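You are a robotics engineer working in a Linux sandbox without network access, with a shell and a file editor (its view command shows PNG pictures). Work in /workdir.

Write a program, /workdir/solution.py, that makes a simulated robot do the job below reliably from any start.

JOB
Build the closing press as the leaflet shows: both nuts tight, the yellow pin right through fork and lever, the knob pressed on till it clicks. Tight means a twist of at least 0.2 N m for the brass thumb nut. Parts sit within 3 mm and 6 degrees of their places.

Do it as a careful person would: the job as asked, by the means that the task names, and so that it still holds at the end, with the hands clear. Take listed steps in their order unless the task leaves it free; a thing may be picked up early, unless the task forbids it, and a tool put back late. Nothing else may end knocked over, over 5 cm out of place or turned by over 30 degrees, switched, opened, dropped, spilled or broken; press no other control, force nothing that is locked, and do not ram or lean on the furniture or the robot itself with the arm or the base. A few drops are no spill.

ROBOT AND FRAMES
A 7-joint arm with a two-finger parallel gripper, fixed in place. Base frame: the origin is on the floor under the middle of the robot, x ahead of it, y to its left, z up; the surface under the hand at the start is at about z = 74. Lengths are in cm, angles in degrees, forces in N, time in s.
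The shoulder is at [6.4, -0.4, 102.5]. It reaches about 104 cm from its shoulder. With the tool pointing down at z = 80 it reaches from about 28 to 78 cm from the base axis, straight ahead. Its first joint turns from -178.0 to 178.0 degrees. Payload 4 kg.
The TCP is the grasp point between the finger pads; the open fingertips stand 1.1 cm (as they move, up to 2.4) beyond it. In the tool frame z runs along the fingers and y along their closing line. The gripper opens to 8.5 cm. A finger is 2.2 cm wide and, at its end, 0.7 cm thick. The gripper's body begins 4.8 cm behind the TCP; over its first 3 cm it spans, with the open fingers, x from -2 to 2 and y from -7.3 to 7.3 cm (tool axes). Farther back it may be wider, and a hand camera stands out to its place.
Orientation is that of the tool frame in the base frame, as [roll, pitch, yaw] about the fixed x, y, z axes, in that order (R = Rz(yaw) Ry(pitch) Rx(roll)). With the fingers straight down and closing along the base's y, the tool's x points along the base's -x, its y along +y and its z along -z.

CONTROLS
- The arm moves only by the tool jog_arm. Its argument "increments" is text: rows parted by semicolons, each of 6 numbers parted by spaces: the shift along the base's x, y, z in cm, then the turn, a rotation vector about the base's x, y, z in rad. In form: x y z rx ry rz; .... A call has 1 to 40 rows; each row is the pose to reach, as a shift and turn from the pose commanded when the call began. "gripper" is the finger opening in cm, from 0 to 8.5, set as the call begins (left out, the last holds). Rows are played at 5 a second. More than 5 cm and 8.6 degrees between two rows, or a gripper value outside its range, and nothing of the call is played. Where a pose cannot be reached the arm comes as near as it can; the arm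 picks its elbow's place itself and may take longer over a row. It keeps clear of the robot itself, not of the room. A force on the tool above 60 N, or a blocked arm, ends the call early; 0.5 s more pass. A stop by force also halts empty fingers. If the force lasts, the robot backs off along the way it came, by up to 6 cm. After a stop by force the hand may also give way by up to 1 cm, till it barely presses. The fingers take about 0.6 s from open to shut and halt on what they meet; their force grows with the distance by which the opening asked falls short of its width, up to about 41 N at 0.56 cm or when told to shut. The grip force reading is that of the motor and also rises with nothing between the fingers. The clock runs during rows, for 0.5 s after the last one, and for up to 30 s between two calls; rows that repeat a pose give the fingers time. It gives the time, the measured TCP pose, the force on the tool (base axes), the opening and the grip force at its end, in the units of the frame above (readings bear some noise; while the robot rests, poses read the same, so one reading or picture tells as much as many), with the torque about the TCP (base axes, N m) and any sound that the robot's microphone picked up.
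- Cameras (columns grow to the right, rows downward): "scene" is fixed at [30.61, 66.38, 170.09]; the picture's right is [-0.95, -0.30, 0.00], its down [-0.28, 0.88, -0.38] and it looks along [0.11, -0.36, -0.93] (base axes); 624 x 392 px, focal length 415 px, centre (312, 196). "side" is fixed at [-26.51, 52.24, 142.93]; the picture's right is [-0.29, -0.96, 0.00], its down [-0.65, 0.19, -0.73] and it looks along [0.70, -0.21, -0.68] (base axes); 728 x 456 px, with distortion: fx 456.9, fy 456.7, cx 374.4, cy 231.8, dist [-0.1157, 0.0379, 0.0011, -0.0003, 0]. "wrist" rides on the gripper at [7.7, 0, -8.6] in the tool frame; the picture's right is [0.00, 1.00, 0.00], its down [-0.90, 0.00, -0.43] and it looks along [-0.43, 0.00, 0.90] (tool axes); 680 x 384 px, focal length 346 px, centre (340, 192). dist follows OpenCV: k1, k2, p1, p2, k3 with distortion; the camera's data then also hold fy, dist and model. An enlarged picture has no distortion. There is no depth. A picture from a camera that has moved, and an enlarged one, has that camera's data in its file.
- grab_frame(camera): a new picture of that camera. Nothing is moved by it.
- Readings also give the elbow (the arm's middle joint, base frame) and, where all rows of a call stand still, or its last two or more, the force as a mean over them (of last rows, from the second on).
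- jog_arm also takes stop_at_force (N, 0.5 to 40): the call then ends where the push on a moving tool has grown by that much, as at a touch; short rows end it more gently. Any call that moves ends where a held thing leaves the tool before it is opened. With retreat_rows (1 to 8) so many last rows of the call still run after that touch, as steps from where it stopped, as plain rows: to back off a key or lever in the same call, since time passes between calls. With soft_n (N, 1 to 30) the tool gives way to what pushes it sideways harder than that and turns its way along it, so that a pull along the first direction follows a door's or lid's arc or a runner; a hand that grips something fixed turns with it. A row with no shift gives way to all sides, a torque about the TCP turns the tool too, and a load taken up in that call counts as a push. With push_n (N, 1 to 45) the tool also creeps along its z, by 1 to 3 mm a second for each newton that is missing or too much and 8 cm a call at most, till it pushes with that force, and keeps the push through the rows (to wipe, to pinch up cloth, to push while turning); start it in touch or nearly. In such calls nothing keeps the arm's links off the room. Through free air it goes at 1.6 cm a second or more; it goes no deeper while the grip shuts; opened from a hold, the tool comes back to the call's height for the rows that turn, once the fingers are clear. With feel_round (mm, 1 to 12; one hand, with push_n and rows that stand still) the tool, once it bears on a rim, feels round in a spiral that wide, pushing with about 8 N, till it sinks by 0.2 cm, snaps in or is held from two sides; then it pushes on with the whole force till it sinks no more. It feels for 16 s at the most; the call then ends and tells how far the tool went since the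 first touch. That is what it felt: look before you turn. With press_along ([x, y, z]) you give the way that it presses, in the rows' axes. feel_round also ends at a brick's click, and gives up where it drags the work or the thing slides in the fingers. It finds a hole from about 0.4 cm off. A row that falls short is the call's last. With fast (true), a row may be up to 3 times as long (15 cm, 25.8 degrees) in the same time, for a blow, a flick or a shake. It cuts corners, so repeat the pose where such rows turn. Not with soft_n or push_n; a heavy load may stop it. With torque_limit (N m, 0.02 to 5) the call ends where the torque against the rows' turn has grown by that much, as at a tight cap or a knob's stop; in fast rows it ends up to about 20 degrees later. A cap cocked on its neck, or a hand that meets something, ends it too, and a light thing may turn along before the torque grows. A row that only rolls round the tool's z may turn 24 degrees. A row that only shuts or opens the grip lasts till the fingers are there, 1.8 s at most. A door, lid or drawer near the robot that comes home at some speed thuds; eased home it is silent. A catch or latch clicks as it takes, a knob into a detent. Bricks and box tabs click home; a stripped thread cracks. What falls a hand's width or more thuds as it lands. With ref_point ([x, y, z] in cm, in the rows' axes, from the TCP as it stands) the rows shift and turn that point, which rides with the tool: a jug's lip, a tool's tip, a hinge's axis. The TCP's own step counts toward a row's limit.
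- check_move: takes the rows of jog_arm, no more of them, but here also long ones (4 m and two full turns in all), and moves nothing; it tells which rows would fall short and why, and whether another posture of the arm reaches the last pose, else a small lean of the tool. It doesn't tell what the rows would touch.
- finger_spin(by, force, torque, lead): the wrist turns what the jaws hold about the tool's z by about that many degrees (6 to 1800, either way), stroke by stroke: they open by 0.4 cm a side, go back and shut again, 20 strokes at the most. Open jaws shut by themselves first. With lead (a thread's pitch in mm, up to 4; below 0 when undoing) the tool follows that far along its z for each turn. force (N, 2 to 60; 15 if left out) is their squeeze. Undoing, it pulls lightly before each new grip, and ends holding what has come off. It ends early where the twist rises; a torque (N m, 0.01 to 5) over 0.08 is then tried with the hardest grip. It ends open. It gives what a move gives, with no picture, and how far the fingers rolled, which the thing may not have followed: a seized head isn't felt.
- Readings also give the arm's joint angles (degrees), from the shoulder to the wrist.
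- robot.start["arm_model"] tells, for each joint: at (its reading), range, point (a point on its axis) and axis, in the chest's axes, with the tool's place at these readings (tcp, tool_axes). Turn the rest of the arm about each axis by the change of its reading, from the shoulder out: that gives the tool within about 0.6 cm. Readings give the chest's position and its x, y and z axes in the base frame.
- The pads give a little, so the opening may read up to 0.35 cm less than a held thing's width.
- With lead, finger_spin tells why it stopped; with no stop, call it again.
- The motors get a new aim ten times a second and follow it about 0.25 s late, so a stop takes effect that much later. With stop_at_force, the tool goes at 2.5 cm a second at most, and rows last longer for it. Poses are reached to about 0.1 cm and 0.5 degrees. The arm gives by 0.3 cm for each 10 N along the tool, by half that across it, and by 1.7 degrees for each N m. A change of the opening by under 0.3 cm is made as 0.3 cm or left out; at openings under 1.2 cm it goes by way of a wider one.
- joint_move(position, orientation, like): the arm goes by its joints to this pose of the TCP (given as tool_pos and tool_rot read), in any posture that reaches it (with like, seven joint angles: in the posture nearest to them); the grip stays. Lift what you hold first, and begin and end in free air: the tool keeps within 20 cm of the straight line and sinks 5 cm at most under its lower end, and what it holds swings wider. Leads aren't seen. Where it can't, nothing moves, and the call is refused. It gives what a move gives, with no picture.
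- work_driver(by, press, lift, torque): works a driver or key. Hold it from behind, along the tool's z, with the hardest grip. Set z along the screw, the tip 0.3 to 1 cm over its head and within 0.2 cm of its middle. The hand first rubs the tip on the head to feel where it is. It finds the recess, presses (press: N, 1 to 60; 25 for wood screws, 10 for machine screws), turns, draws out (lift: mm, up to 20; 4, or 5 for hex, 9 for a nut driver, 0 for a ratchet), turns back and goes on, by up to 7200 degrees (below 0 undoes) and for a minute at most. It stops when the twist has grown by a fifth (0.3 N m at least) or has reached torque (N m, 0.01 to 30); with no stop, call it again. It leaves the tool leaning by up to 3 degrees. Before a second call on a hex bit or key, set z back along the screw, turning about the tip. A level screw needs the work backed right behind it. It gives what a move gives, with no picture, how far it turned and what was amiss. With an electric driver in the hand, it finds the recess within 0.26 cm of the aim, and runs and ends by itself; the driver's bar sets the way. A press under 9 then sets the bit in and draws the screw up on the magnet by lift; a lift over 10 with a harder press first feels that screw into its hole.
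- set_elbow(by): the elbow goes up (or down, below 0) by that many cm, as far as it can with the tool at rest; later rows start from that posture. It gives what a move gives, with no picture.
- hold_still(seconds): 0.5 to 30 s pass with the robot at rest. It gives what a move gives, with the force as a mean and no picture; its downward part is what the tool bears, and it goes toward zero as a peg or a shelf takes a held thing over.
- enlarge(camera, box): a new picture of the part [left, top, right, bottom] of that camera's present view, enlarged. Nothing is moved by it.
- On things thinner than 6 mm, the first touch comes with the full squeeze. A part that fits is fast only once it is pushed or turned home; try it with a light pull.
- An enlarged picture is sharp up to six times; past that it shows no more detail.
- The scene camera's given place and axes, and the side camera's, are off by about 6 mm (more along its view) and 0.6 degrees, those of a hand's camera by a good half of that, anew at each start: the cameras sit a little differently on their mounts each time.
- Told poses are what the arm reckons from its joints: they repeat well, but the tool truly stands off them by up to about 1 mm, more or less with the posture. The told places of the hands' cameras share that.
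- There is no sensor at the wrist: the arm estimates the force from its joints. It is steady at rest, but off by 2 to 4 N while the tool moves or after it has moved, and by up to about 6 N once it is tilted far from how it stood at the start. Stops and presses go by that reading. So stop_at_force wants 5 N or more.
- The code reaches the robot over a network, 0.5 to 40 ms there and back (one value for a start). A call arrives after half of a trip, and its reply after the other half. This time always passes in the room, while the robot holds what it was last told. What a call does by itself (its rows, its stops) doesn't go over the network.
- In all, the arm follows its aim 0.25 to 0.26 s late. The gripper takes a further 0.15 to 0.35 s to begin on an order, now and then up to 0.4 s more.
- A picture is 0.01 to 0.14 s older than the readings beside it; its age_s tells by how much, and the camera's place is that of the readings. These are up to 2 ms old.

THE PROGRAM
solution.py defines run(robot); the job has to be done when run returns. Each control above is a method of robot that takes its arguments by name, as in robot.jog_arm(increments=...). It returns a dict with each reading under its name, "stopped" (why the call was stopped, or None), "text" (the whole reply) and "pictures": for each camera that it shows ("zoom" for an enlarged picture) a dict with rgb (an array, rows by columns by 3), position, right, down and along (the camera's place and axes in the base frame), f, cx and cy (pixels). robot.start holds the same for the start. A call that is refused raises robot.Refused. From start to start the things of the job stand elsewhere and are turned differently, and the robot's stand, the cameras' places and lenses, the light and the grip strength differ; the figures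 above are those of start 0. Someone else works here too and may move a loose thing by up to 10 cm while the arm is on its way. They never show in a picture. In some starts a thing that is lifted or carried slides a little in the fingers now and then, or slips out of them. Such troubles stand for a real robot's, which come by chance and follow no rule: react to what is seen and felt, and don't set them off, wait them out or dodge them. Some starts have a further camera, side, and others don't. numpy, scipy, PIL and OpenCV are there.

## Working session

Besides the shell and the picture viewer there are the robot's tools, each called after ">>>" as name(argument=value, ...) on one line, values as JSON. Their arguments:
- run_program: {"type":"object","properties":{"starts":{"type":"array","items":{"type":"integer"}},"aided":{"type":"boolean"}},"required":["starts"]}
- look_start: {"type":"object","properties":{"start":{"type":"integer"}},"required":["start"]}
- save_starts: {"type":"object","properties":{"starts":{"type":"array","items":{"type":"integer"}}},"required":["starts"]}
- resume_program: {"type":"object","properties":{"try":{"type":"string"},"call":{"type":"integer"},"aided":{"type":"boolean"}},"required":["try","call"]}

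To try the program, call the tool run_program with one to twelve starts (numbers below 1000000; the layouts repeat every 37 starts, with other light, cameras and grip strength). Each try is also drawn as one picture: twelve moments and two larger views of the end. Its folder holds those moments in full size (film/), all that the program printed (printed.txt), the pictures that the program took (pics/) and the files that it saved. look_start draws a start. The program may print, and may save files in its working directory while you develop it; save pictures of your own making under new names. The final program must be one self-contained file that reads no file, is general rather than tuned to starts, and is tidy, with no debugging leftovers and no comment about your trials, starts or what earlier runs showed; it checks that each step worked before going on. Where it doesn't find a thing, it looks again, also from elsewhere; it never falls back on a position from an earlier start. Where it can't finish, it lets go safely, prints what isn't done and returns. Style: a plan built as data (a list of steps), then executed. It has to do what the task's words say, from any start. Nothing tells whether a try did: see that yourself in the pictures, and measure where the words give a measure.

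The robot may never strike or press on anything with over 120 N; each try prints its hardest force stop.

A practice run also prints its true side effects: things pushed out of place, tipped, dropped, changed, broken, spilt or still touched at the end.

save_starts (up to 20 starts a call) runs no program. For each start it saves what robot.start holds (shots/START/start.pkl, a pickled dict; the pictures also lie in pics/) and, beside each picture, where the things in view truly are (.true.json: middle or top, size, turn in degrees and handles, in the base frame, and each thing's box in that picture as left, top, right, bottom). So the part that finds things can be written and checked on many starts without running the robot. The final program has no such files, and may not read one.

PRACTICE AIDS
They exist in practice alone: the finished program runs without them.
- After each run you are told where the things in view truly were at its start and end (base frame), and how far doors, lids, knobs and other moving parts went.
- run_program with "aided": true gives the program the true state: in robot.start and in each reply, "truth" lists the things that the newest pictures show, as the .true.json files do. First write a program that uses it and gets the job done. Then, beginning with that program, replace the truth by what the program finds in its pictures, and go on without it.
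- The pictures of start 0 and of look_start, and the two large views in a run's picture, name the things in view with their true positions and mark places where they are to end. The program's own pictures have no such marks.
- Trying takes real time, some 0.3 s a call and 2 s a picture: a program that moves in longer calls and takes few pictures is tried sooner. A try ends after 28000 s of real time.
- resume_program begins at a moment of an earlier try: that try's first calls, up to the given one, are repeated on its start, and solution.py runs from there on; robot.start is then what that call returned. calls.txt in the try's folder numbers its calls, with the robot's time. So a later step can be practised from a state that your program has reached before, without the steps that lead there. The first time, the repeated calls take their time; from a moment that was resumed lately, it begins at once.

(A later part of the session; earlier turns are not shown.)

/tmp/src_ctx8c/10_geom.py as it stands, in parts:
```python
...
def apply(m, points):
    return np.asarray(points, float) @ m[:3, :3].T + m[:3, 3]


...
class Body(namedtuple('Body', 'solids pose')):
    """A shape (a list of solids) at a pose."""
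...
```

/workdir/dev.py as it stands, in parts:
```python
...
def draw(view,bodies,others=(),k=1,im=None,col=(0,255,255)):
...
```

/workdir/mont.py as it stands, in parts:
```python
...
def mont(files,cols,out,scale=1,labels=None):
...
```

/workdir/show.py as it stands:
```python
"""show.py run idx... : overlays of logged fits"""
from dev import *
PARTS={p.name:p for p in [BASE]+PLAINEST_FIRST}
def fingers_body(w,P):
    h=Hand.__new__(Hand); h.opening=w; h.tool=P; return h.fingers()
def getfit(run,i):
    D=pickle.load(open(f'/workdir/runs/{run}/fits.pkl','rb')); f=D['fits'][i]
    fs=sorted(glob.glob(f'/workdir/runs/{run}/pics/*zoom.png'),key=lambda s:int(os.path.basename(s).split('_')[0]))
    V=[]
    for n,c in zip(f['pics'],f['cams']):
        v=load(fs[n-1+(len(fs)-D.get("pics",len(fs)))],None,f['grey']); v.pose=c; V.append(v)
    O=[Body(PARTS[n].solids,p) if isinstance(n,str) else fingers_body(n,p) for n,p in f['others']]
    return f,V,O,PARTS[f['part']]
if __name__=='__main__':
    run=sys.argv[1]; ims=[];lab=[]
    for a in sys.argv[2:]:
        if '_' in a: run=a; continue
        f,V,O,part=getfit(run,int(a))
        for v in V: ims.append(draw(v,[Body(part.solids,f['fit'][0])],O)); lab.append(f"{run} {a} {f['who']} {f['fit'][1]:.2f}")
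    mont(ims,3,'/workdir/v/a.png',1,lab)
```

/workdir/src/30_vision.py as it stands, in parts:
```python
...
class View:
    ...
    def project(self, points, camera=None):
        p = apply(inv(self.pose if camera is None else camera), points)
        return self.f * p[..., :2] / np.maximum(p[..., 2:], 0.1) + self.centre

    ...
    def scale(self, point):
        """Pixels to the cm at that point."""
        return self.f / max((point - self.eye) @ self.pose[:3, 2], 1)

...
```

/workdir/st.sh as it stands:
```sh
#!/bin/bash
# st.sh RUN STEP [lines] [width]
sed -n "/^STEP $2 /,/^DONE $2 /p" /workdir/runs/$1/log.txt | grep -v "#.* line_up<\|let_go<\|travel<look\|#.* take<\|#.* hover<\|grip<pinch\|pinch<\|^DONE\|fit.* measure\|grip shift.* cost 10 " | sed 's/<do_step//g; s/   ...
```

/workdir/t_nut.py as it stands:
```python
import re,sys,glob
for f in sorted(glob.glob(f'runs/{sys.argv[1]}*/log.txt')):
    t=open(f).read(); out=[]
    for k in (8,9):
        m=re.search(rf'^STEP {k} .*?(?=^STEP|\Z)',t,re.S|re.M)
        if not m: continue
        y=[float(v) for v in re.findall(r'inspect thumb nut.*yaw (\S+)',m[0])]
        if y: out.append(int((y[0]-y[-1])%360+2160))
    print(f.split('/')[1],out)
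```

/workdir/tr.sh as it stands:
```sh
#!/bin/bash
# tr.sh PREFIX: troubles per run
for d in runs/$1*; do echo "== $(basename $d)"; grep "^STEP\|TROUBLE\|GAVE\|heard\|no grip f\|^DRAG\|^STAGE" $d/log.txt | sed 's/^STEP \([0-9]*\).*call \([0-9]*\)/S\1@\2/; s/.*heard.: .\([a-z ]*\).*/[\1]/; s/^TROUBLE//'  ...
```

>>> run_program(starts=[103,105,112,113,114,115,116,117,118,119,120,121], aided=true)

```text
start 103: the program ran to its end; ended at 1453 s after 575 calls; force stops 0; side effects: none; picture: runs/047_start103/film.png
truly, at the start (base frame, cm): brass die middle [42.1, 29.2, 75.1], turned 113.0 degrees; ram bar middle [18.7, 50.5, 74.7], turned -48.0 degrees; black punch middle [53.3, 34.0, 75.9], turned 24.0 degrees; blue bridge middle [34.0, 39.2, 76.5], turned -53.0 degrees; push rod middle [30.2, 63.0, 75.9], turned -117.0 degrees; steel lever middle [14.9, 45.6, 75.4], turned -135.0 degrees; yellow pivot pin middle [49.8, 49.3, 74.6], turned 4.0 degrees; return spring middle [12.7, 58.6, 76.2], turned -19.0 degrees; red spacer middle [24.6, 75.1, 75.0], turned 20.0 degrees; return spring middle [39.8, 58.2, 76.2], turned 172.0 degrees; red spacer middle [8.5, 44.6, 75.0], turned -107.0 degrees; black ball knob middle [21.4, 34.8, 75.3], turned 116.0 degrees; brass thumb nut middle [4.3, 59.9, 74.7], turned -155.0 degrees; brass thumb nut middle [26.7, 50.3, 74.7], turned -18.0 degrees; pin rack middle [50.5, 40.0, 75.1], turned -45.0 degrees
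truly, at the end (base frame, cm): brass die middle [35.7, 50.6, 75.9], turned 135.0 degrees; ram bar middle [35.7, 50.6, 80.8], turned -45.0 degrees; black punch middle [35.7, 50.5, 80.6], turned 37.0 degrees; blue bridge middle [36.9, 51.8, 86.1], turned -45.0 degrees; push rod middle [35.7, 50.6, 84.4], turned -133.0 degrees; steel lever middle [34.8, 49.6, 87.7], turned -44.0 degrees; yellow pivot pin middle [39.0, 52.9, 87.4], turned -45.0 degrees; return spring middle [31.8, 54.5, 77.8], turned -175.0 degrees; red spacer middle [39.6, 46.7, 82.5], turned -40.0 degrees; return spring middle [39.5, 46.7, 77.8], turned 162.0 degrees; red spacer middle [31.8, 54.5, 82.5], turned -122.0 degrees; black ball knob middle [31.0, 45.6, 88.9], turned 103.0 degrees; brass thumb nut middle [39.6, 46.7, 85.7], turned 140.0 degrees; brass thumb nut middle [31.8, 54.5, 85.7], turned -39.0 degrees; pin rack middle [50.5, 40.0, 75.1], turned -45.0 degrees; leaflet middle [54.2, 65.4, 87.3], turned -45.0 degrees
real 972 cpu 134 pics 185

start 105: the program ran to its end; ended at 1241 s after 515 calls; force stops 0; side effects: none; picture: runs/047_start105/film.png
truly, at the start (base frame, cm): brass die middle [41.7, 31.8, 75.1], turned -70.0 degrees; ram bar middle [27.3, 57.2, 74.7], turned 43.0 degrees; black punch middle [39.2, 24.8, 75.9], turned 154.0 degrees; blue bridge middle [52.1, 22.4, 76.5], turned -22.0 degrees; push rod middle [44.0, 41.7, 75.9], turned -96.0 degrees; steel lever middle [36.7, 43.8, 75.4], turned -35.0 degrees; yellow pivot pin middle [66.9, 44.7, 74.6], turned -75.0 degrees; return spring middle [55.0, 57.6, 76.2], turned -106.0 degrees; red spacer middle [58.1, 46.8, 75.0], turned 50.0 degrees; return spring middle [56.8, 52.1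, 76.2], turned 62.0 degrees; red spacer middle [50.4, 52.0, 75.0], turned 52.0 degrees; black ball knob middle [23.1, 38.4, 75.3], turned -142.0 degrees; brass thumb nut middle [33.7, 48.9, 74.7], turned -150.0 degrees; brass thumb nut middle [42.4, 54.5, 74.7], turned 74.0 degrees; pin rack middle [64.7, 32.9, 75.1], turned -45.0 degrees
truly, at the end (base frame, cm): brass die middle [49.9, 43.5, 75.9], turned 135.0 degrees; ram bar middle [49.9, 43.5, 80.8], turned -45.0 degrees; black punch middle [49.9, 43.5, 80.6], turned 170.0 degrees; blue bridge middle [51.1, 44.7, 86.1], turned -45.0 degrees; push rod middle [49.9, 43.5, 84.4], turned -111.0 degrees; steel lever middle [49.0, 42.6, 87.7], turned -44.0 degrees; yellow pivot pin middle [53.2, 45.8, 87.4], turned -45.0 degrees; return spring middle [46.0, 47.4, 77.8], turned -115.0 degrees; red spacer middle [46.0, 47.4, 82.5], turned 49.0 degrees; return spring middle [53.7, 39.6, 77.8], turned 64.0 degrees; red spacer middle [53.7, 39.6, 82.5], turned 51.0 degrees; black ball knob middle [45.1, 38.6, 88.9], turned -157.0 degrees; brass thumb nut middle [53.7, 39.6, 85.7], turned 153.0 degrees; brass thumb nut middle [45.9, 47.4, 85.7], turned 115.0 degrees; pin rack middle [64.7, 32.9, 75.1], turned -45.0 degrees
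real 781 cpu 61 pics 158

start 112: the program ran to its end; ended at 1321 s after 530 calls; force stops 0; side effects: none; picture: runs/047_start112/film.png
truly, at the start (base frame, cm): brass die middle [30.7, 35.8, 75.1], turned 55.0 degrees; ram bar middle [24.1, 53.6, 74.7], turned -45.0 degrees; black punch middle [53.3, 35.7, 75.9], turned 57.0 degrees; blue bridge middle [45.4, 24.0, 76.5], turned 77.0 degrees; push rod middle [36.9, 32.3, 75.9], turned 79.0 degrees; steel lever middle [21.1, 46.1, 75.4], turned -134.0 degrees; yellow pivot pin middle [62.4, 46.4, 74.6], turned -36.0 degrees; return spring middle [53.1, 54.0, 76.2], turned -159.0 degrees; red spacer middle [25.4, 32.8, 75.0], turned 117.0 degrees; return spring middle [16.9, 44.1, 76.2], turned -25.0 degrees; red spacer middle [32.2, 66.8, 75.0], turned -147.0 degrees; black ball knob middle [33.4, 28.6, 75.3], turned -160.0 degrees; brass thumb nut middle [24.2, 62.1, 74.7], turned 136.0 degrees; brass thumb nut middle [32.6, 43.7, 74.7], turned -172.0 degrees; pin rack middle [61.2, 36.4, 75.1], turned -45.0 degrees
truly, at the end (base frame, cm): brass die middle [46.3, 47.0, 75.9], turned 135.0 degrees; ram bar middle [46.3, 47.0, 80.8], turned -45.0 degrees; black punch middle [46.3, 47.1, 80.6], turned 41.0 degrees; blue bridge middle [47.6, 48.2, 86.1], turned -46.0 degrees; push rod middle [46.4, 47.0, 84.4], turned 78.0 degrees; steel lever middle [45.5, 46.1, 87.7], turned -45.0 degrees; yellow pivot pin middle [49.7, 49.2, 87.4], turned -46.0 degrees; return spring middle [42.4, 51.0, 77.8], turned -146.0 degrees; red spacer middle [42.4, 50.9, 82.5], turned 102.0 degrees; return spring middle [50.2, 43.1, 77.8], turned -64.0 degrees; red spacer middle [50.2, 43.1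, 82.5], turned 152.0 degrees; black ball knob middle [41.6, 42.1, 88.9], turned -144.0 degrees; brass thumb nut middle [42.4, 50.9, 85.7], turned 9.0 degrees; brass thumb nut middle [50.2, 43.1, 85.7], turned 119.0 degrees; pin rack middle [61.2, 36.4, 75.1], turned -45.0 degrees
real 794 cpu 64 pics 165

start 113: the program ran to its end; ended at 1291 s after 512 calls; force stops 0; side effects: none; picture: runs/047_start113/film.png
truly, at the start (base frame, cm): brass die middle [59.0, -4.0, 75.1], turned 138.0 degrees; ram bar middle [40.0, 21.0, 74.7], turned -90.0 degrees; black punch middle [46.8, -6.0, 75.9], turned 114.0 degrees; blue bridge middle [33.3, -13.9, 76.5], turned 102.0 degrees; push rod middle [62.8, -13.1, 75.9], turned 115.0 degrees; steel lever middle [29.5, 26.1, 75.4], turned -14.0 degrees; yellow pivot pin middle [43.5, -15.1, 74.6], turned 120.0 degrees; return spring middle [57.8, 18.5, 76.2], turned -24.0 degrees; red spacer middle [64.1, 10.6, 75.0], turned 114.0 degrees; return spring middle [40.1, 0.2, 76.2], turned -37.0 degrees; red spacer middle [39.5, 8.9, 75.0], turned 97.0 degrees; black ball knob middle [33.6, 10.2, 75.3], turned 125.0 degrees; brass thumb nut middle [45.0, 27.8, 74.7], turned 6.0 degrees; brass thumb nut middle [45.0, 14.5, 74.7], turned -26.0 degrees; grey outlet spout middle [49.5, 39.8, 78.3], turned -90.0 degrees; red catch cup middle [38.5, 40.0, 76.4], turned -90.0 degrees
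truly, at the end (base frame, cm): brass die middle [51.0, 5.5, 75.9], turned -90.0 degrees; ram bar middle [51.0, 5.5, 80.8], turned -90.0 degrees; black punch middle [51.0, 5.5, 80.6], turned 100.0 degrees; blue bridge middle [52.8, 5.4, 86.1], turned -90.0 degrees; push rod middle [51.0, 5.5, 84.4], turned 129.0 degrees; steel lever middle [49.7, 5.5, 87.7], turned -90.0 degrees; yellow pivot pin middle [55.0, 4.7, 87.4], turned -91.0 degrees; return spring middle [51.0, 11.0, 77.8], turned -20.0 degrees; red spacer middle [51.0, 0.0, 82.5], turned 84.0 degrees; return spring middle [50.9, 0.0, 77.8], turned -60.0 degrees; red spacer middle [51.0, 10.9, 82.5], turned 67.0 degrees; black ball knob middle [44.2, 5.5, 88.9], turned 108.0 degrees; brass thumb nut middle [51.0, 11.0, 85.7], turned -61.0 degrees; brass thumb nut middle [51.0, 0.0, 85.7], turned -67.0 degrees; pin rack middle [54.0, -12.5, 75.1], turned -90.0 degrees; leaflet middle [79.5, 7.0, 87.3], turned -96.0 degrees
real 783 cpu 58 pics 158

start 114: the program ran to its end; ended at 1532 s after 626 calls; force stops 0; side effects: none; picture: runs/047_start114/film.png
truly, at the start (base frame, cm): brass die middle [60.9, 21.5, 75.1], turned -21.0 degrees; ram bar middle [38.5, 28.1, 74.7], turned -98.0 degrees; black punch middle [52.2, -9.1, 75.9], turned 127.0 degrees; blue bridge middle [37.5, 0.6, 76.5], turned -54.0 degrees; push rod middle [55.8, 26.3, 75.9], turned -74.0 degrees; steel lever middle [28.8, 45.6, 75.4], turned 168.0 degrees; yellow pivot pin middle [62.0, 5.3, 74.6], turned 11.0 degrees; return spring middle [40.8, 16.4, 76.2], turned -21.0 degrees; red spacer middle [62.1, 11.0, 75.0], turned -92.0 degrees; return spring middle [35.8, 14.9, 76.2], turned -173.0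 degrees; red spacer middle [55.6, 5.7, 75.0], turned -102.0 degrees; black ball knob middle [27.9, 20.4, 75.3], turned -63.0 degrees; brass thumb nut middle [45.9, 36.1, 74.7], turned 126.0 degrees; brass thumb nut middle [53.7, 35.7, 74.7], turned -59.0 degrees; red catch cup middle [38.5, 50.0, 76.4], turned -90.0 degrees; grey outlet spout middle [49.5, 49.8, 78.3], turned -90.0 degrees
truly, at the end (base frame, cm): brass die middle [51.0, 15.5, 75.9], turned 90.0 degrees; ram bar middle [51.0, 15.5, 80.8], turned -90.0 degrees; black punch middle [51.1, 15.5, 80.6], turned 145.0 degrees; blue bridge middle [52.7, 15.5, 86.1], turned -90.0 degrees; push rod middle [51.0, 15.5, 84.4], turned -90.0 degrees; steel lever middle [49.7, 15.5, 87.7], turned -90.0 degrees; yellow pivot pin middle [54.9, 14.8, 87.4], turned -90.0 degrees; return spring middle [51.0, 10.0, 77.8], turned -143.0 degrees; red spacer middle [51.0, 10.0, 82.5], turned -137.0 degrees; return spring middle [51.0, 21.0, 77.8], turned -170.0 degrees; red spacer middle [51.0, 21.0, 82.5], turned 2.0 degrees; black ball knob middle [44.1, 15.5, 88.9], turned -106.0 degrees; brass thumb nut middle [51.0, 10.0, 85.7], turned 55.0 degrees; brass thumb nut middle [51.0, 21.0, 85.7], turned -135.0 degrees; pin rack middle [54.0, -2.5, 75.1], turned -90.0 degrees; leaflet middle [77.1, 21.0, 87.3], turned -94.0 degrees
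real 999 cpu 138 pics 203

start 115: the program ran to its end; ended at 1265 s after 527 calls; force stops 0; side effects: none; picture: runs/047_start115/film.png
truly, at the start (base frame, cm): brass die middle [28.0, 33.2, 75.1], turned -52.0 degrees; ram bar middle [9.2, 55.8, 74.7], turned -51.0 degrees; black punch middle [42.1, 39.0, 75.9], turned -119.0 degrees; blue bridge middle [35.2, 20.5, 76.5], turned 180.0 degrees; push rod middle [43.8, 42.5, 75.9], turned 91.0 degrees; steel lever middle [17.3, 32.8, 75.4], turned 10.0 degrees; yellow pivot pin middle [54.8, 42.7, 74.6], turned 6.0 degrees; return spring middle [23.0, 58.3, 76.2], turned 23.0 degrees; red spacer middle [22.0, 64.8, 75.0], turned 108.0 degrees; return spring middle [16.7, 57.5, 76.2], turned 83.0 degrees; red spacer middle [42.2, 52.7, 75.0], turned -122.0 degrees; black ball knob middle [22.2, 40.2, 75.3], turned 159.0 degrees; brass thumb nut middle [15.1, 46.7, 74.7], turned -87.0 degrees; brass thumb nut middle [33.3, 56.2, 74.7], turned 113.0 degrees; red catch cup middle [-1.1, 62.6, 76.4], turned -45.0 degrees; white thumb nut middle [-10.3, 64.7, 74.7], turned -45.0 degrees
truly, at the end (base frame, cm): brass die middle [32.1, 47.1, 75.9], turned -45.0 degrees; ram bar middle [32.2, 47.0, 80.8], turned -45.0 degrees; black punch middle [32.2, 47.0, 80.6], turned -166.0 degrees; blue bridge middle [33.4, 48.3, 86.1], turned -45.0 degrees; push rod middle [32.2, 47.0, 84.4], turned 106.0 degrees; steel lever middle [31.3, 46.1, 87.7], turned -45.0 degrees; yellow pivot pin middle [35.5, 49.3, 87.4], turned -45.0 degrees; return spring middle [36.1, 43.2, 77.8], turned 2.0 degrees; red spacer middle [36.0, 43.1, 82.5], turned 79.0 degrees; return spring middle [28.3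, 50.9, 77.8], turned 76.0 degrees; red spacer middle [28.3, 50.9, 82.5], turned -105.0 degrees; black ball knob middle [27.4, 42.1, 88.9], turned 55.0 degrees; brass thumb nut middle [36.0, 43.1, 85.7], turned -141.0 degrees; brass thumb nut middle [28.3, 50.9, 85.7], turned 90.0 degrees; pin rack middle [47.0, 36.4, 75.1], turned -45.0 degrees; leaflet middle [50.8, 67.6, 87.3], turned -46.0 degrees
real 802 cpu 68 pics 162

start 116: the program ran to its end; ended at 1838 s after 807 calls; force stops 0; side effects: none; picture: runs/047_start116/film.png
truly, at the start (base frame, cm): brass die middle [75.3, -20.0, 75.1], turned -61.0 degrees; ram bar middle [62.6, -14.8, 74.7], turned -143.0 degrees; black punch middle [51.7, -24.4, 75.9], turned -145.0 degrees; blue bridge middle [35.3, -33.3, 76.5], turned 97.0 degrees; push rod middle [65.6, -41.8, 75.9], turned -14.0 degrees; steel lever middle [50.7, -16.0, 75.4], turned 107.0 degrees; yellow pivot pin middle [46.8, -59.9, 74.6], turned -174.0 degrees; return spring middle [65.8, -3.0, 76.2], turned -103.0 degrees; red spacer middle [51.5, -45.0, 75.0], turned -176.0 degrees; return spring middle [67.3, -33.1, 76.2], turned -146.0 degrees; red spacer middle [70.7, -38.3, 75.0], turned -102.0 degrees; black ball knob middle [54.4, -28.7, 75.3], turned -24.0 degrees; brass thumb nut middle [69.0, -27.0, 74.7], turned 156.0 degrees; brass thumb nut middle [59.4, -42.8, 74.7], turned -102.0 degrees; red catch cup middle [73.2, -2.5, 76.4], turned -135.0 degrees; white thumb nut middle [75.3, 6.7, 74.7], turned -135.0 degrees
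truly, at the end (base frame, cm): brass die middle [57.7, -35.7, 75.9], turned -135.0 degrees; ram bar middle [57.6, -35.7, 80.8], turned -135.0 degrees; black punch middle [57.7, -35.7, 80.6], turned -162.0 degrees; blue bridge middle [58.9, -36.9, 86.1], turned -135.0 degrees; push rod middle [57.7, -35.7, 84.4], turned 42.0 degrees; steel lever middle [56.8, -34.8, 87.7], turned -135.0 degrees; yellow pivot pin middle [59.9, -39.0, 87.4], turned -135.0 degrees; return spring middle [53.7, -39.5, 77.8], turned 145.0 degrees; red spacer middle [61.5, -31.8, 82.5], turned 64.0 degrees; return spring middle [61.6, -31.8, 77.8], turned -146.0 degrees; red spacer middle [53.7, -39.6, 82.5], turned -117.0 degrees; black ball knob middle [52.8, -30.9, 89.0], turned -5.0 degrees; brass thumb nut middle [61.5, -31.8, 85.7], turned 103.0 degrees; brass thumb nut middle [53.7, -39.6, 85.7], turned -98.0 degrees; pin rack middle [47.0, -50.5, 75.1], turned -135.0 degrees
real 1094 cpu 175 pics 266

start 117: the program ran to its end; ended at 1380 s after 576 calls; force stops 0; side effects: none; picture: runs/047_start117/film.png
truly, at the start (base frame, cm): brass die middle [49.9, 36.4, 75.1], turned 65.0 degrees; ram bar middle [21.2, 49.1, 74.7], turned -73.0 degrees; black punch middle [68.0, 33.0, 75.9], turned 17.0 degrees; blue bridge middle [47.1, 26.7, 76.5], turned 136.0 degrees; push rod middle [38.7, 39.2, 75.9], turned -120.0 degrees; steel lever middle [33.5, 41.6, 75.4], turned 138.0 degrees; yellow pivot pin middle [62.9, 41.0, 74.6], turned 77.0 degrees; return spring middle [50.8, 54.5, 76.2], turned -141.0 degrees; red spacer middle [36.7, 65.1, 75.0], turned -59.0 degrees; return spring middle [51.4, 49.7, 76.2], turned -29.0 degrees; red spacer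 middle [28.8, 64.8, 75.0], turned 108.0 degrees; black ball knob middle [37.0, 24.6, 75.3], turned -41.0 degrees; brass thumb nut middle [25.4, 58.7, 74.7], turned 35.0 degrees; brass thumb nut middle [36.4, 51.9, 74.7], turned -34.0 degrees; red catch cup middle [13.1, 62.6, 76.4], turned -45.0 degrees; grey outlet spout middle [21.0, 70.2, 78.3], turned -45.0 degrees
truly, at the end (base frame, cm): brass die middle [46.3, 47.0, 75.9], turned 135.0 degrees; ram bar middle [46.3, 47.1, 80.8], turned -45.0 degrees; black punch middle [46.4, 47.1, 80.6], turned 34.0 degrees; blue bridge middle [47.5, 48.3, 86.1], turned -45.0 degrees; push rod middle [46.3, 47.1, 84.4], turned -121.0 degrees; steel lever middle [45.3, 46.2, 87.7], turned -45.0 degrees; yellow pivot pin middle [49.6, 49.4, 87.4], turned -46.0 degrees; return spring middle [42.4, 51.0, 77.8], turned -145.0 degrees; red spacer middle [42.4, 51.0, 82.5], turned -74.0 degrees; return spring middle [50.2, 43.1, 77.8], turned -20.0 degrees; red spacer middle [50.2, 43.2, 82.5], turned -176.0 degrees; black ball knob middle [41.4, 42.3, 89.0], turned -28.0 degrees; brass thumb nut middle [50.2, 43.2, 85.7], turned -26.0 degrees; brass thumb nut middle [42.4, 50.9, 85.7], turned -113.0 degrees; pin rack middle [65.7, 34.7, 75.1], turned -38.0 degrees
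real 875 cpu 95 pics 181

start 118: the program ran to its end; ended at 5248 s after 713 calls; force stops 0; side effects: none; picture: runs/047_start118/film.png
truly, at the start (base frame, cm): brass die middle [40.7, 34.3, 75.1], turned -128.0 degrees; ram bar middle [23.6, 38.2, 74.7], turned 138.0 degrees; black punch middle [46.0, 61.9, 75.9], turned 89.0 degrees; blue bridge middle [53.2, 25.0, 76.5], turned -42.0 degrees; push rod middle [60.5, 44.3, 75.9], turned 8.0 degrees; steel lever middle [22.1, 48.9, 75.4], turned -132.0 degrees; yellow pivot pin middle [65.7, 33.7, 74.6], turned 174.0 degrees; return spring middle [32.4, 39.6, 76.2], turned 95.0 degrees; red spacer middle [30.3, 46.9, 75.0], turned -11.0 degrees; return spring middle [42.6, 65.9, 76.2], turned -6.0 degrees; red spacer middle [34.0, 32.9, 75.0], turned -131.0 degrees; black ball knob middle [28.3, 58.3, 75.3], turned -63.0 degrees; brass thumb nut middle [34.3, 61.9, 74.7], turned 163.0 degrees; brass thumb nut middle [38.5, 41.3, 74.7], turned -37.0 degrees
truly, at the end (base frame, cm): brass die middle [46.3, 47.0, 75.9], turned -45.0 degrees; ram bar middle [46.3, 47.0, 80.8], turned 135.0 degrees; black punch middle [46.3, 47.0, 80.6], turned 121.0 degrees; blue bridge middle [47.5, 48.3, 86.1], turned -45.0 degrees; push rod middle [60.5, 44.3, 75.9], turned 8.0 degrees; steel lever middle [22.1, 48.9, 75.4], turned -132.0 degrees; yellow pivot pin middle [65.7, 33.7, 74.6], turned 174.0 degrees; return spring middle [50.2, 43.2, 77.8], turned 76.0 degrees; red spacer middle [42.4, 50.9, 82.5], turned -27.0 degrees; return spring middle [42.4, 50.9, 77.8], turned -8.0 degrees; red spacer middle [50.2, 43.1, 82.5], turned -132.0 degrees; black ball knob middle [28.3,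 58.3, 75.3], turned -63.0 degrees; brass thumb nut middle [42.4, 50.9, 85.7], turned 121.0 degrees; brass thumb nut middle [50.1, 43.2, 85.7], turned 54.0 degrees; pin rack middle [61.2, 36.4, 75.1], turned -45.0 degrees; leaflet middle [67.9, 62.2, 87.3], turned -52.0 degrees
Stopped: the thumb nut does not go into its place. Not done: right thumb nut, push rod into the bridge, lever into the fork, pin through fork and lever, knob onto the lever
real 2850 cpu 92 pics 164

start 119: the program ran to its end; ended at 1488 s after 621 calls; force stops 0; side effects: none; picture: runs/047_start119/film.png
truly, at the start (base frame, cm): brass die middle [33.3, 75.5, 75.1], turned -21.0 degrees; ram bar middle [23.3, 58.7, 74.7], turned 52.0 degrees; black punch middle [51.2, 28.8, 75.9], turned -176.0 degrees; blue bridge middle [37.3, 28.7, 76.5], turned -50.0 degrees; push rod middle [60.3, 39.2, 75.9], turned 135.0 degrees; steel lever middle [17.9, 46.5, 75.4], turned -130.0 degrees; yellow pivot pin middle [49.1, 57.4, 74.6], turned -16.0 degrees; return spring middle [32.6, 42.8, 76.2], turned -83.0 degrees; red spacer middle [30.4, 67.6, 75.0], turned -168.0 degrees; return spring middle [45.8, 61.1, 76.2], turned 113.0 degrees; red spacer middle [40.2, 63.0, 75.0], turned -53.0 degrees; black ball knob middle [43.2, 38.3, 75.3], turned -70.0 degrees; brass thumb nut middle [9.7, 60.2, 74.7], turned 20.0 degrees; brass thumb nut middle [22.0, 67.4, 74.7], turned 12.0 degrees
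truly, at the end (base frame, cm): brass die middle [39.2, 54.2, 75.9], turned -45.0 degrees; ram bar middle [39.2, 54.1, 80.8], turned 135.0 degrees; black punch middle [39.3, 54.1, 80.6], turned -163.0 degrees; blue bridge middle [40.4, 55.4, 86.1], turned -46.0 degrees; push rod middle [39.2, 54.2, 84.4], turned 148.0 degrees; steel lever middle [38.3, 53.3, 87.7], turned -46.0 degrees; yellow pivot pin middle [42.6, 56.4, 87.4], turned -46.0 degrees; return spring middle [43.1, 50.2, 77.8], turned -91.0 degrees; red spacer middle [43.1, 50.2, 82.5], turned 161.0 degrees; return spring middle [35.3, 58.0, 77.8], turned 121.0 degrees; red spacer middle [35.4, 58.0, 82.5], turned -68.0 degrees; black ball knob middle [34.3, 49.4, 89.0], turned -69.0 degrees; brass thumb nut middle [35.3, 58.0, 85.7], turned -49.0 degrees; brass thumb nut middle [43.1, 50.2, 85.7], turned -44.0 degrees; pin rack middle [54.1, 43.5, 75.1], turned -45.0 degrees
real 967 cpu 122 pics 199

start 120: the program ran to its end; ended at 1261 s after 512 calls; force stops 0; side effects: none; picture: runs/047_start120/film.png
truly, at the start (base frame, cm): brass die middle [32.6, 19.8, 75.1], turned 94.0 degrees; ram bar middle [29.6, 56.5, 74.7], turned -39.0 degrees; black punch middle [33.7, 34.8, 75.9], turned -78.0 degrees; blue bridge middle [41.7, 24.1, 76.5], turned 131.0 degrees; push rod middle [46.3, 54.1, 75.9], turned 161.0 degrees; steel lever middle [21.5, 39.7, 75.4], turned 67.0 degrees; yellow pivot pin middle [67.7, 35.4, 74.6], turned 59.0 degrees; return spring middle [21.3, 57.6, 76.2], turned -81.0 degrees; red spacer middle [54.1, 41.3, 75.0], turned -102.0 degrees; return spring middle [43.4, 34.9, 76.2], turned 177.0 degrees; red spacer middle [48.0, 50.2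, 75.0], turned -35.0 degrees; black ball knob middle [30.8, 30.9, 75.3], turned -25.0 degrees; brass thumb nut middle [33.2, 44.1, 74.7], turned 64.0 degrees; brass thumb nut middle [29.7, 47.6, 74.7], turned 109.0 degrees
truly, at the end (base frame, cm): brass die middle [42.8, 43.5, 75.9], turned -45.0 degrees; ram bar middle [42.8, 43.5, 80.8], turned -45.0 degrees; black punch middle [42.8, 43.6, 80.6], turned -78.0 degrees; blue bridge middle [43.9, 44.7, 86.1], turned -45.0 degrees; push rod middle [42.7, 43.5, 84.4], turned 176.0 degrees; steel lever middle [41.8, 42.6, 87.7], turned -44.0 degrees; yellow pivot pin middle [46.0, 45.8, 87.4], turned -45.0 degrees; return spring middle [38.9, 47.4, 77.8], turned -99.0 degrees; red spacer middle [38.8, 47.4, 82.5], turned -102.0 degrees; return spring middle [46.6, 39.6, 77.8], turned -150.0 degrees; red spacer middle [46.6, 39.6, 82.5], turned -95.0 degrees; black ball knob middle [37.9, 38.6, 88.9], turned 20.0 degrees; brass thumb nut middle [46.7, 39.6, 85.7], turned 21.0 degrees; brass thumb nut middle [38.9, 47.4, 85.7], turned 53.0 degrees; pin rack middle [57.6, 32.9, 75.1], turned -45.0 degrees; leaflet middle [55.5, 67.2, 87.3], turned -52.0 degrees
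real 822 cpu 72 pics 158

start 121: the program ran to its end; ended at 1418 s after 553 calls; force stops 0; side effects: none; picture: runs/047_start121/film.png
truly, at the start (base frame, cm): brass die middle [26.0, 46.3, 75.1], turned -111.0 degrees; ram bar middle [11.5, 46.6, 74.7], turned -9.0 degrees; black punch middle [31.0, 52.5, 75.9], turned 112.0 degrees; blue bridge middle [40.3, 17.8, 76.5], turned -143.0 degrees; push rod middle [37.9, 25.7, 75.9], turned -154.0 degrees; steel lever middle [28.7, 32.8, 75.4], turned 37.0 degrees; yellow pivot pin middle [53.9, 38.5, 74.6], turned -14.0 degrees; return spring middle [29.8, 63.5, 76.2], turned 85.0 degrees; red spacer middle [26.1, 58.2, 75.0], turned -131.0 degrees; return spring middle [34.1, 33.6, 76.2], turned -65.0 degrees; red spacer middle [40.8, 73.7, 75.0], turned 156.0 degrees; black ball knob middle [23.2, 31.2, 75.3], turned -100.0 degrees; brass thumb nut middle [36.0, 53.7, 74.7], turned 48.0 degrees; brass thumb nut middle [50.1, 48.1, 74.7], turned -125.0 degrees; red catch cup middle [9.5, 59.0, 76.4], turned -45.0 degrees; white thumb nut middle [0.3, 61.2, 74.7], turned -45.0 degrees
truly, at the end (base frame, cm): brass die middle [42.7, 43.5, 75.9], turned -45.0 degrees; ram bar middle [42.8, 43.5, 80.8], turned -45.0 degrees; black punch middle [42.8, 43.6, 80.6], turned 100.0 degrees; blue bridge middle [44.0, 44.7, 86.1], turned -45.0 degrees; push rod middle [42.8, 43.5, 84.4], turned -154.0 degrees; steel lever middle [41.9, 42.6, 87.7], turned -45.0 degrees; yellow pivot pin middle [46.2, 45.7, 87.4], turned -45.0 degrees; return spring middle [46.6, 39.7, 77.8], turned 57.0 degrees; red spacer middle [38.9, 47.4, 82.5], turned -161.0 degrees; return spring middle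 [38.9, 47.4, 77.8], turned -57.0 degrees; red spacer middle [46.6, 39.6, 82.5], turned 155.0 degrees; black ball knob middle [38.0, 38.6, 89.0], turned -114.0 degrees; brass thumb nut middle [38.9, 47.4, 85.7], turned 100.0 degrees; brass thumb nut middle [46.7, 39.6, 85.7], turned -116.0 degrees; pin rack middle [57.6, 32.9, 75.1], turned -45.0 degrees; leaflet middle [63.0, 56.0, 87.3], turned -43.0 degrees
real 902 cpu 82 pics 176
```

```bash
cd /workdir; ./tr.sh 047 520; python3 t_nut.py 047 | cut -c1-200
```

```text
== 047_start103
 S1@67; STAGE spring [ 21. -10. 0.]; S13@538; [snap];

== 047_start105
 S13@477; [snap];

== 047_start112
 S13@476; the knob is no longer where it was; [snap];

== 047_start113
 S13@473; [snap];

== 047_start114
 S2@98; STAGE spring [-25.75 -15. 0. ]; S11@476; no grip fetch lever; STAGE lever [-18.25 -11.5 0. ]; S13@586; [snap];

== 047_start115
 S13@478; the knob is no longer where it was; [snap];

== 047_start116
 STAGE thumb nut [ 4.25 -11.75 0. ]; STAGE push rod [-21.75 -19.25 0. ]; STAGE knob [22.75 -8.25 0. ]; S2@235; STAGE spring [-28.75 -19.75 0. ]; S11@653; the part slipped out of the fingers; no grip fetch lever; S13@756; [snap];

== 047_start117
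 S0@44; [thud]; the part slipped out of the fingers x2; S11@432; no grip fetch lever; STAGE lever [-18.5 -11. 0. ]; S13@538; [snap];

== 047_start118
 S0@41; the part slipped out of the fingers; S9@314; [thud]; the part slipped out of the fingers; [thud]; the part slipped out of the fingers; no grip fetch thumb nut; STAGE thumb nut [ -3.75 -17.5 0. ]; the part slipped out of the fingers; the nut does not come tight x7; GAVE UP the thumb nut does not go into its place;

== 047_start119
 STAGE pin [ -5.25 -12. 0. ]; S0@93; STAGE die [ 3. -20. 0.]; S7@333; the bridge is no longer where it was; S13@581; [snap];

== 047_start120
 S13@474; [snap];

== 047_start121
 STAGE thumb nut [-24.75 -9.25 0. ]; S13@514; [snap];

047_start103 [2194, 2193]
047_start105 [2198, 2198]
047_start112 [2196, 2197]
047_start113 [2196, 2196]
047_start114 [2236, 2198]
047_start115 [2197, 2200]
047_start116 [2202, 2201]
047_start117 [2195, 2195]
047_start118 [2194, 2225]
047_start119 [2197, 2198]
047_start120 [2217, 2203]
047_start121 [2194, 2197]
```

```bash
cd /workdir && ./st.sh 047_start118 9 52 330
```

```text
STEP 9 right thumb nut call 314
 grip fetch thumb nut cost 24 pick [83. -0. -0.] place [ 1. -0. -0.] r 52.553 17433
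 fit112 hover thumb nut score 0.81 n343 d[0.03 0. 0. ] r[0. 0. 0.] truth-fit [-0.03 -0. -0.13] tilt 0 yaw -37.0
 fit113 hover thumb nut score 0.88 n343 d[ 0.06 -0.01 -0.05] r[0. 0. 0.] truth-fit [-0.05 0.01 -0.08] tilt 0 yaw -37.0
 fit114 check_hold thumb nut score 0.66 n312 d[-0.01 -0.01 0. ] r[-0. 0. -0.] inhand err [-0.04 -0.06 0.12] at [-0.05 -0.07 2.16] tilt 1
 fit115 check_hold thumb nut score 0.81 n318 d[-0.08 -0. 0.09] r[ 0.9 0.9 -0. ] inhand err [ 0.02 -0.06 0.03] at [-0.05 -0.07 2.16] tilt 1
 #330 t782 travel<line_up<insert p[40.17,41.72,97.19] F[-1.2,-0.7,-0.7] w0.0 stopped in row 10: the held thing left the tool {'heard': 'thud'}
TROUBLE the part slipped out of the fingers
 fit116 host_in base score 0.90 n143 d[-0.1 -0. -0.08] r[0. 0. 0.1] 
 fit117 host_in base score 0.92 n345 d[ 0.13 -0.01 -0.05] r[ 0. 0. -0.] 
 fit118 inspect thumb nut score 0.24 n241 d[-0.01 -0.04 0.24] r[ 0.4 -0.1 -0. ] truth-fit [-7.76 7.72 -0.44] tilt 0 yaw 119.0
 fit119 inspect thumb nut score 0.26 n241 d[ 0.05 -0.03 -0.49] r[-0.1 -0.1 -0. ] truth-fit [-7.72 7.77 -0.51] tilt 0 yaw 119.0
 fit120 inspect thumb nut score 0.16 n256 d[0.13 0.1 0.11] r[-1. 0.5 -0. ] truth-fit [-7.76 7.92 -1.91] tilt 0 yaw 119.0
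 grip fetch thumb nut cost 16 pick [ 2. -0. -0.] place [ 1. -0. -0.] r 47.816 17759
 fit129 hover thumb nut score 0.85 n342 d[ 0. -0.03 0. ] r[0. 0. 0.] truth-fit [-0.02 -0.01 -0.08] tilt 0 yaw -64.0
 fit130 hover thumb nut score 0.86 n343 d[-0. -0.06 -0.06] r[0. 0. 0.] truth-fit [-0.01 0.02 -0.03] tilt 0 yaw -64.0
 fit131 check_hold thumb nut score 0.71 n342 d[0.05 0.01 0.01] r[-0.1 0.1 -0. ] inhand err [-0.07 -0.02 0.13] at [-0.01 -0. 2.18] tilt 0
 fit132 check_hold thumb nut score 0.80 n342 d[-0.05 0. 0.13] r[-0.1 0. -0. ] inhand err [ 0.03 -0.01 0.01] at [-0.01 -0. 2.18] tilt 0
 #358 t836 travel<line_up<insert p[42.23,42.83,97.16] F[-0.4,0.2,-0.8] w0.0 stopped in row 13: the held thing left the tool {'heard': 'thud'}
TROUBLE the part slipped out of the fingers
 fit133 host_in base score 0.85 n143 d[-0.16 -0.01 -0.12] r[0. 0. 0.1] 
 fit134 host_in base score 0.92 n344 d[ 0.11 -0.01 -0.05] r[ 0. 0. -0.] 
 fit135 inspect thumb nut score 0.26 n241 d[ 0.02 -0.02 0.12] r[ 0.5 -0.5 -0. ] truth-fit [-7.74 7.75 -0.32] tilt 0 yaw 119.0
 fit136 inspect thumb nut score 0.25 n241 d[ 0.03 0. -0.53] r[-0.1 0.2 0. ] truth-fit [-7.75 7.78 -0.47] tilt 0 yaw 119.0
 fit137 inspect thumb nut score 0.18 n256 d[0.12 0.09 0.12] r[-0.7 0.3 -0. ] truth-fit [-7.75 7.9 -1.93] tilt 0 yaw 119.0
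 no grip fetch thumb nut
 grip shift thumb nut cost 30 pick [ -3. -1. -15.] place [87. 15. -1.] r 55.417 17675
STAGE thumb nut [ -3.75 -17.5 0. ]
 clearing grip ('cost 118',array([ -3.,-3.,-50.]),array([-99.,40.,-6.]),'tilt',180,90)
 fit142 hover thumb nut score 0.60 n387 d[-0.08 -0.12 0. ] r[0. 0. 0.] truth-fit [ 0.02 0.06 -0.15] tilt 180 yaw -168.0
 fit143 hover thumb nut score 0.59 n387 d[-0.08 -0.12 -0.01] r[0. 0. 0.] truth-fit [ 0.02 0.07 -0.14] tilt 180 yaw -168.0
 fit144 check_hold thumb nut score 0.48 n381 d[ 0.01 0.01 -0. ] r[-0.1 0. -0.1] inhand err [-0.01 0.05 0.16] at [-0.49 0.06 2.1 ] tilt 180
 fit145 check_hold thumb nut score 0.60 n353 d[ 0.16 0.01 -0.17] r[-0.1 2.5 -0. ] inhand err [-0.18 0.05 0.31] at [-0.49 0.06 2.1 ] tilt 180
 #405 t928 travel<set_down<shift<fetch p[32.2,36.36,79.77] F[-0.1,2.5,2.1] w0.0 stopped in row 39: the held thing left the tool 
TROUBLE the part slipped out of the fingers
 grip fetch thumb nut cost 16 pick [-0. -0. 0.] place [ 1. 0. -1.] r 45.401 16687
 fit150 hover thumb nut score 0.58 n343 d[-0. 0.01 -0. ] r[0. 0. 0.] truth-fit [-0.05 -0.05 0.34] tilt 180 yaw 126.0
 fit151 hover thumb nut score 0.58 n343 d[-0.03 -0.02 -0.04] r[0. 0. 0.] truth-fit [-0.02 -0.02 0.37] tilt 180 yaw 126.0
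 fit152 check_hold thumb nut score 0.50 n337 d[ 0.02 -0.01 0. ] r[0.1 0.1 0. ] inhand err [-0.12 0.01 -0.43] at [-0.1 0. 1.86] tilt 180
 fit153 check_hold thumb nut score 0.64 n333 d[-0.09 -0. 0.11] r[0.5 1.2 0. ] inhand err [-0.02 0.01 -0.53] at [-0.1 0. 1.86] tilt 180
 fit154 check_hold thumb nut score 0.59 n333 d[ 0.01 -0. 0.01] r[0. 0. 0.] inhand err [ 0.04 0.07 -0.51] at [-0.03 0.06 1.89] tilt 179
 fit155 check_hold thumb nut score 0.66 n319 d[ 0.01 -0.01 0.03] r[-0.2 -0.4 0.1] inhand err [ 0.04 0.07 -0.53] at [-0.03 0.06 1.89] tilt 179
 fit156 host_in base score 0.98 n236 d[-0.04 0.09 -0.02] r[ 0. 0. -0.] 
 #429 t969 advance<work_in {'saf': 7} p[50.3,43.33,88.99] F[0.8,1.7,0.5] w2.56 
left 0.707
 fit157 host_in base score 0.93 n145 d[-0.14 0. -0.09] r[0. 0. 0.1] 
 fit158 host_in base score 0.95 n345 d[ 0.11 -0.03 -0.04] r[ 0. 0. -0.] 
 fit159 inspect thumb nut score 0.84 n199 d[ 0.03 -0.01 -0.47] r[ 1. 0.5 -0. ] truth-fit [-0.05 -0.03 0.27] tilt 180 yaw 112.0
 fit160 host_in base score 0.99 n104 d[-0.05 0.05 -0. ] r[0. 0. 0.] 
 #439 t984 come_to<screw_tight<do p[50.21,43.24,91.42] F[0.9,0.5,-0.8] w3.68 
 #440 t986 advance<screw_tight {'saf': 7} p[50.24,43.23,87.88] F[-2.0,1.7,0.3] w3.68 
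left -0.062
```

```bash
cd /workdir && grep "fit1\(3[89]\|4[0-9]\) measure" runs/047_start118/log.txt | cut -c1-150; python3 - <<'E'
from show import *
ims=[];lab=[]
for a in (140,148,142,150,129,159):
    f,V,O,part=getfit('047_start118',a)
    for v in V:
        c=v.project(apply(f['fit'][0],part.middle)); r=int(2.6*v.scale(f['fit'][0][:3,3])); k=150/r
        for im in (cv2.resize(v.rgb[:,:,::-1],None,fx=k,fy=k,interpolation=cv2.INTER_CUBIC),draw(v,[Body(part.solids,f['fit'][0])],O,k)):
            ims.append(cv2.getRectSubPix(im,(300,300),tuple(((c+.5)*k).tolist()))); lab.append(f"{a} {f['who']} {f['fit'][1]:.2f}")
mont(ims,6,'v/a.png',1,lab)
E
```

```text
 fit138 measure thumb nut score 0.24 n239 d[-0.02  0.34  0.01] r[0. 0. 0.] truth-fit [ 1.03 -1.62 -0.21] tilt 180 yaw -168.0
 fit139 measure thumb nut score 0.26 n228 d[-0.14  0.39 -0.26] r[-2.5 -2.8  0. ] truth-fit [ 1.15 -1.67  0.05] tilt 180 yaw -168.0
 fit140 measure thumb nut score 0.86 n356 d[-0.   -0.   -0.02] r[0. 0. 0.] truth-fit [-0.06 -0.05 -0.15] tilt 180 yaw -168.0
 fit141 measure thumb nut score 0.88 n362 d[-0.01  0.   -0.11] r[ 0.5 -1.4 -0. ] truth-fit [-0.06 -0.06 -0.06] tilt 180 yaw -168.0
 fit146 measure thumb nut score 0.08 n271 d[-0.15 -0.    0.01] r[0. 0. 0.] truth-fit [-2.42  1.92 -0.21] tilt 180 yaw 126.0
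 fit147 measure thumb nut score 0.09 n269 d[-0.44  0.3  -0.  ] r[-1.2 -1.4  0. ] truth-fit [-2.14  1.62 -0.2 ] tilt 180 yaw 126.0
 fit148 measure thumb nut score 0.95 n257 d[-0.   -0.   -0.02] r[0. 0. 0.] truth-fit [-0.05 -0.04  0.34] tilt 180 yaw 126.0
 fit149 measure thumb nut score 0.95 n257 d[ 0.   -0.   -0.03] r[ 0.  -0.1 -0. ] truth-fit [-0.05 -0.04  0.35] tilt 180 yaw 126.0
```

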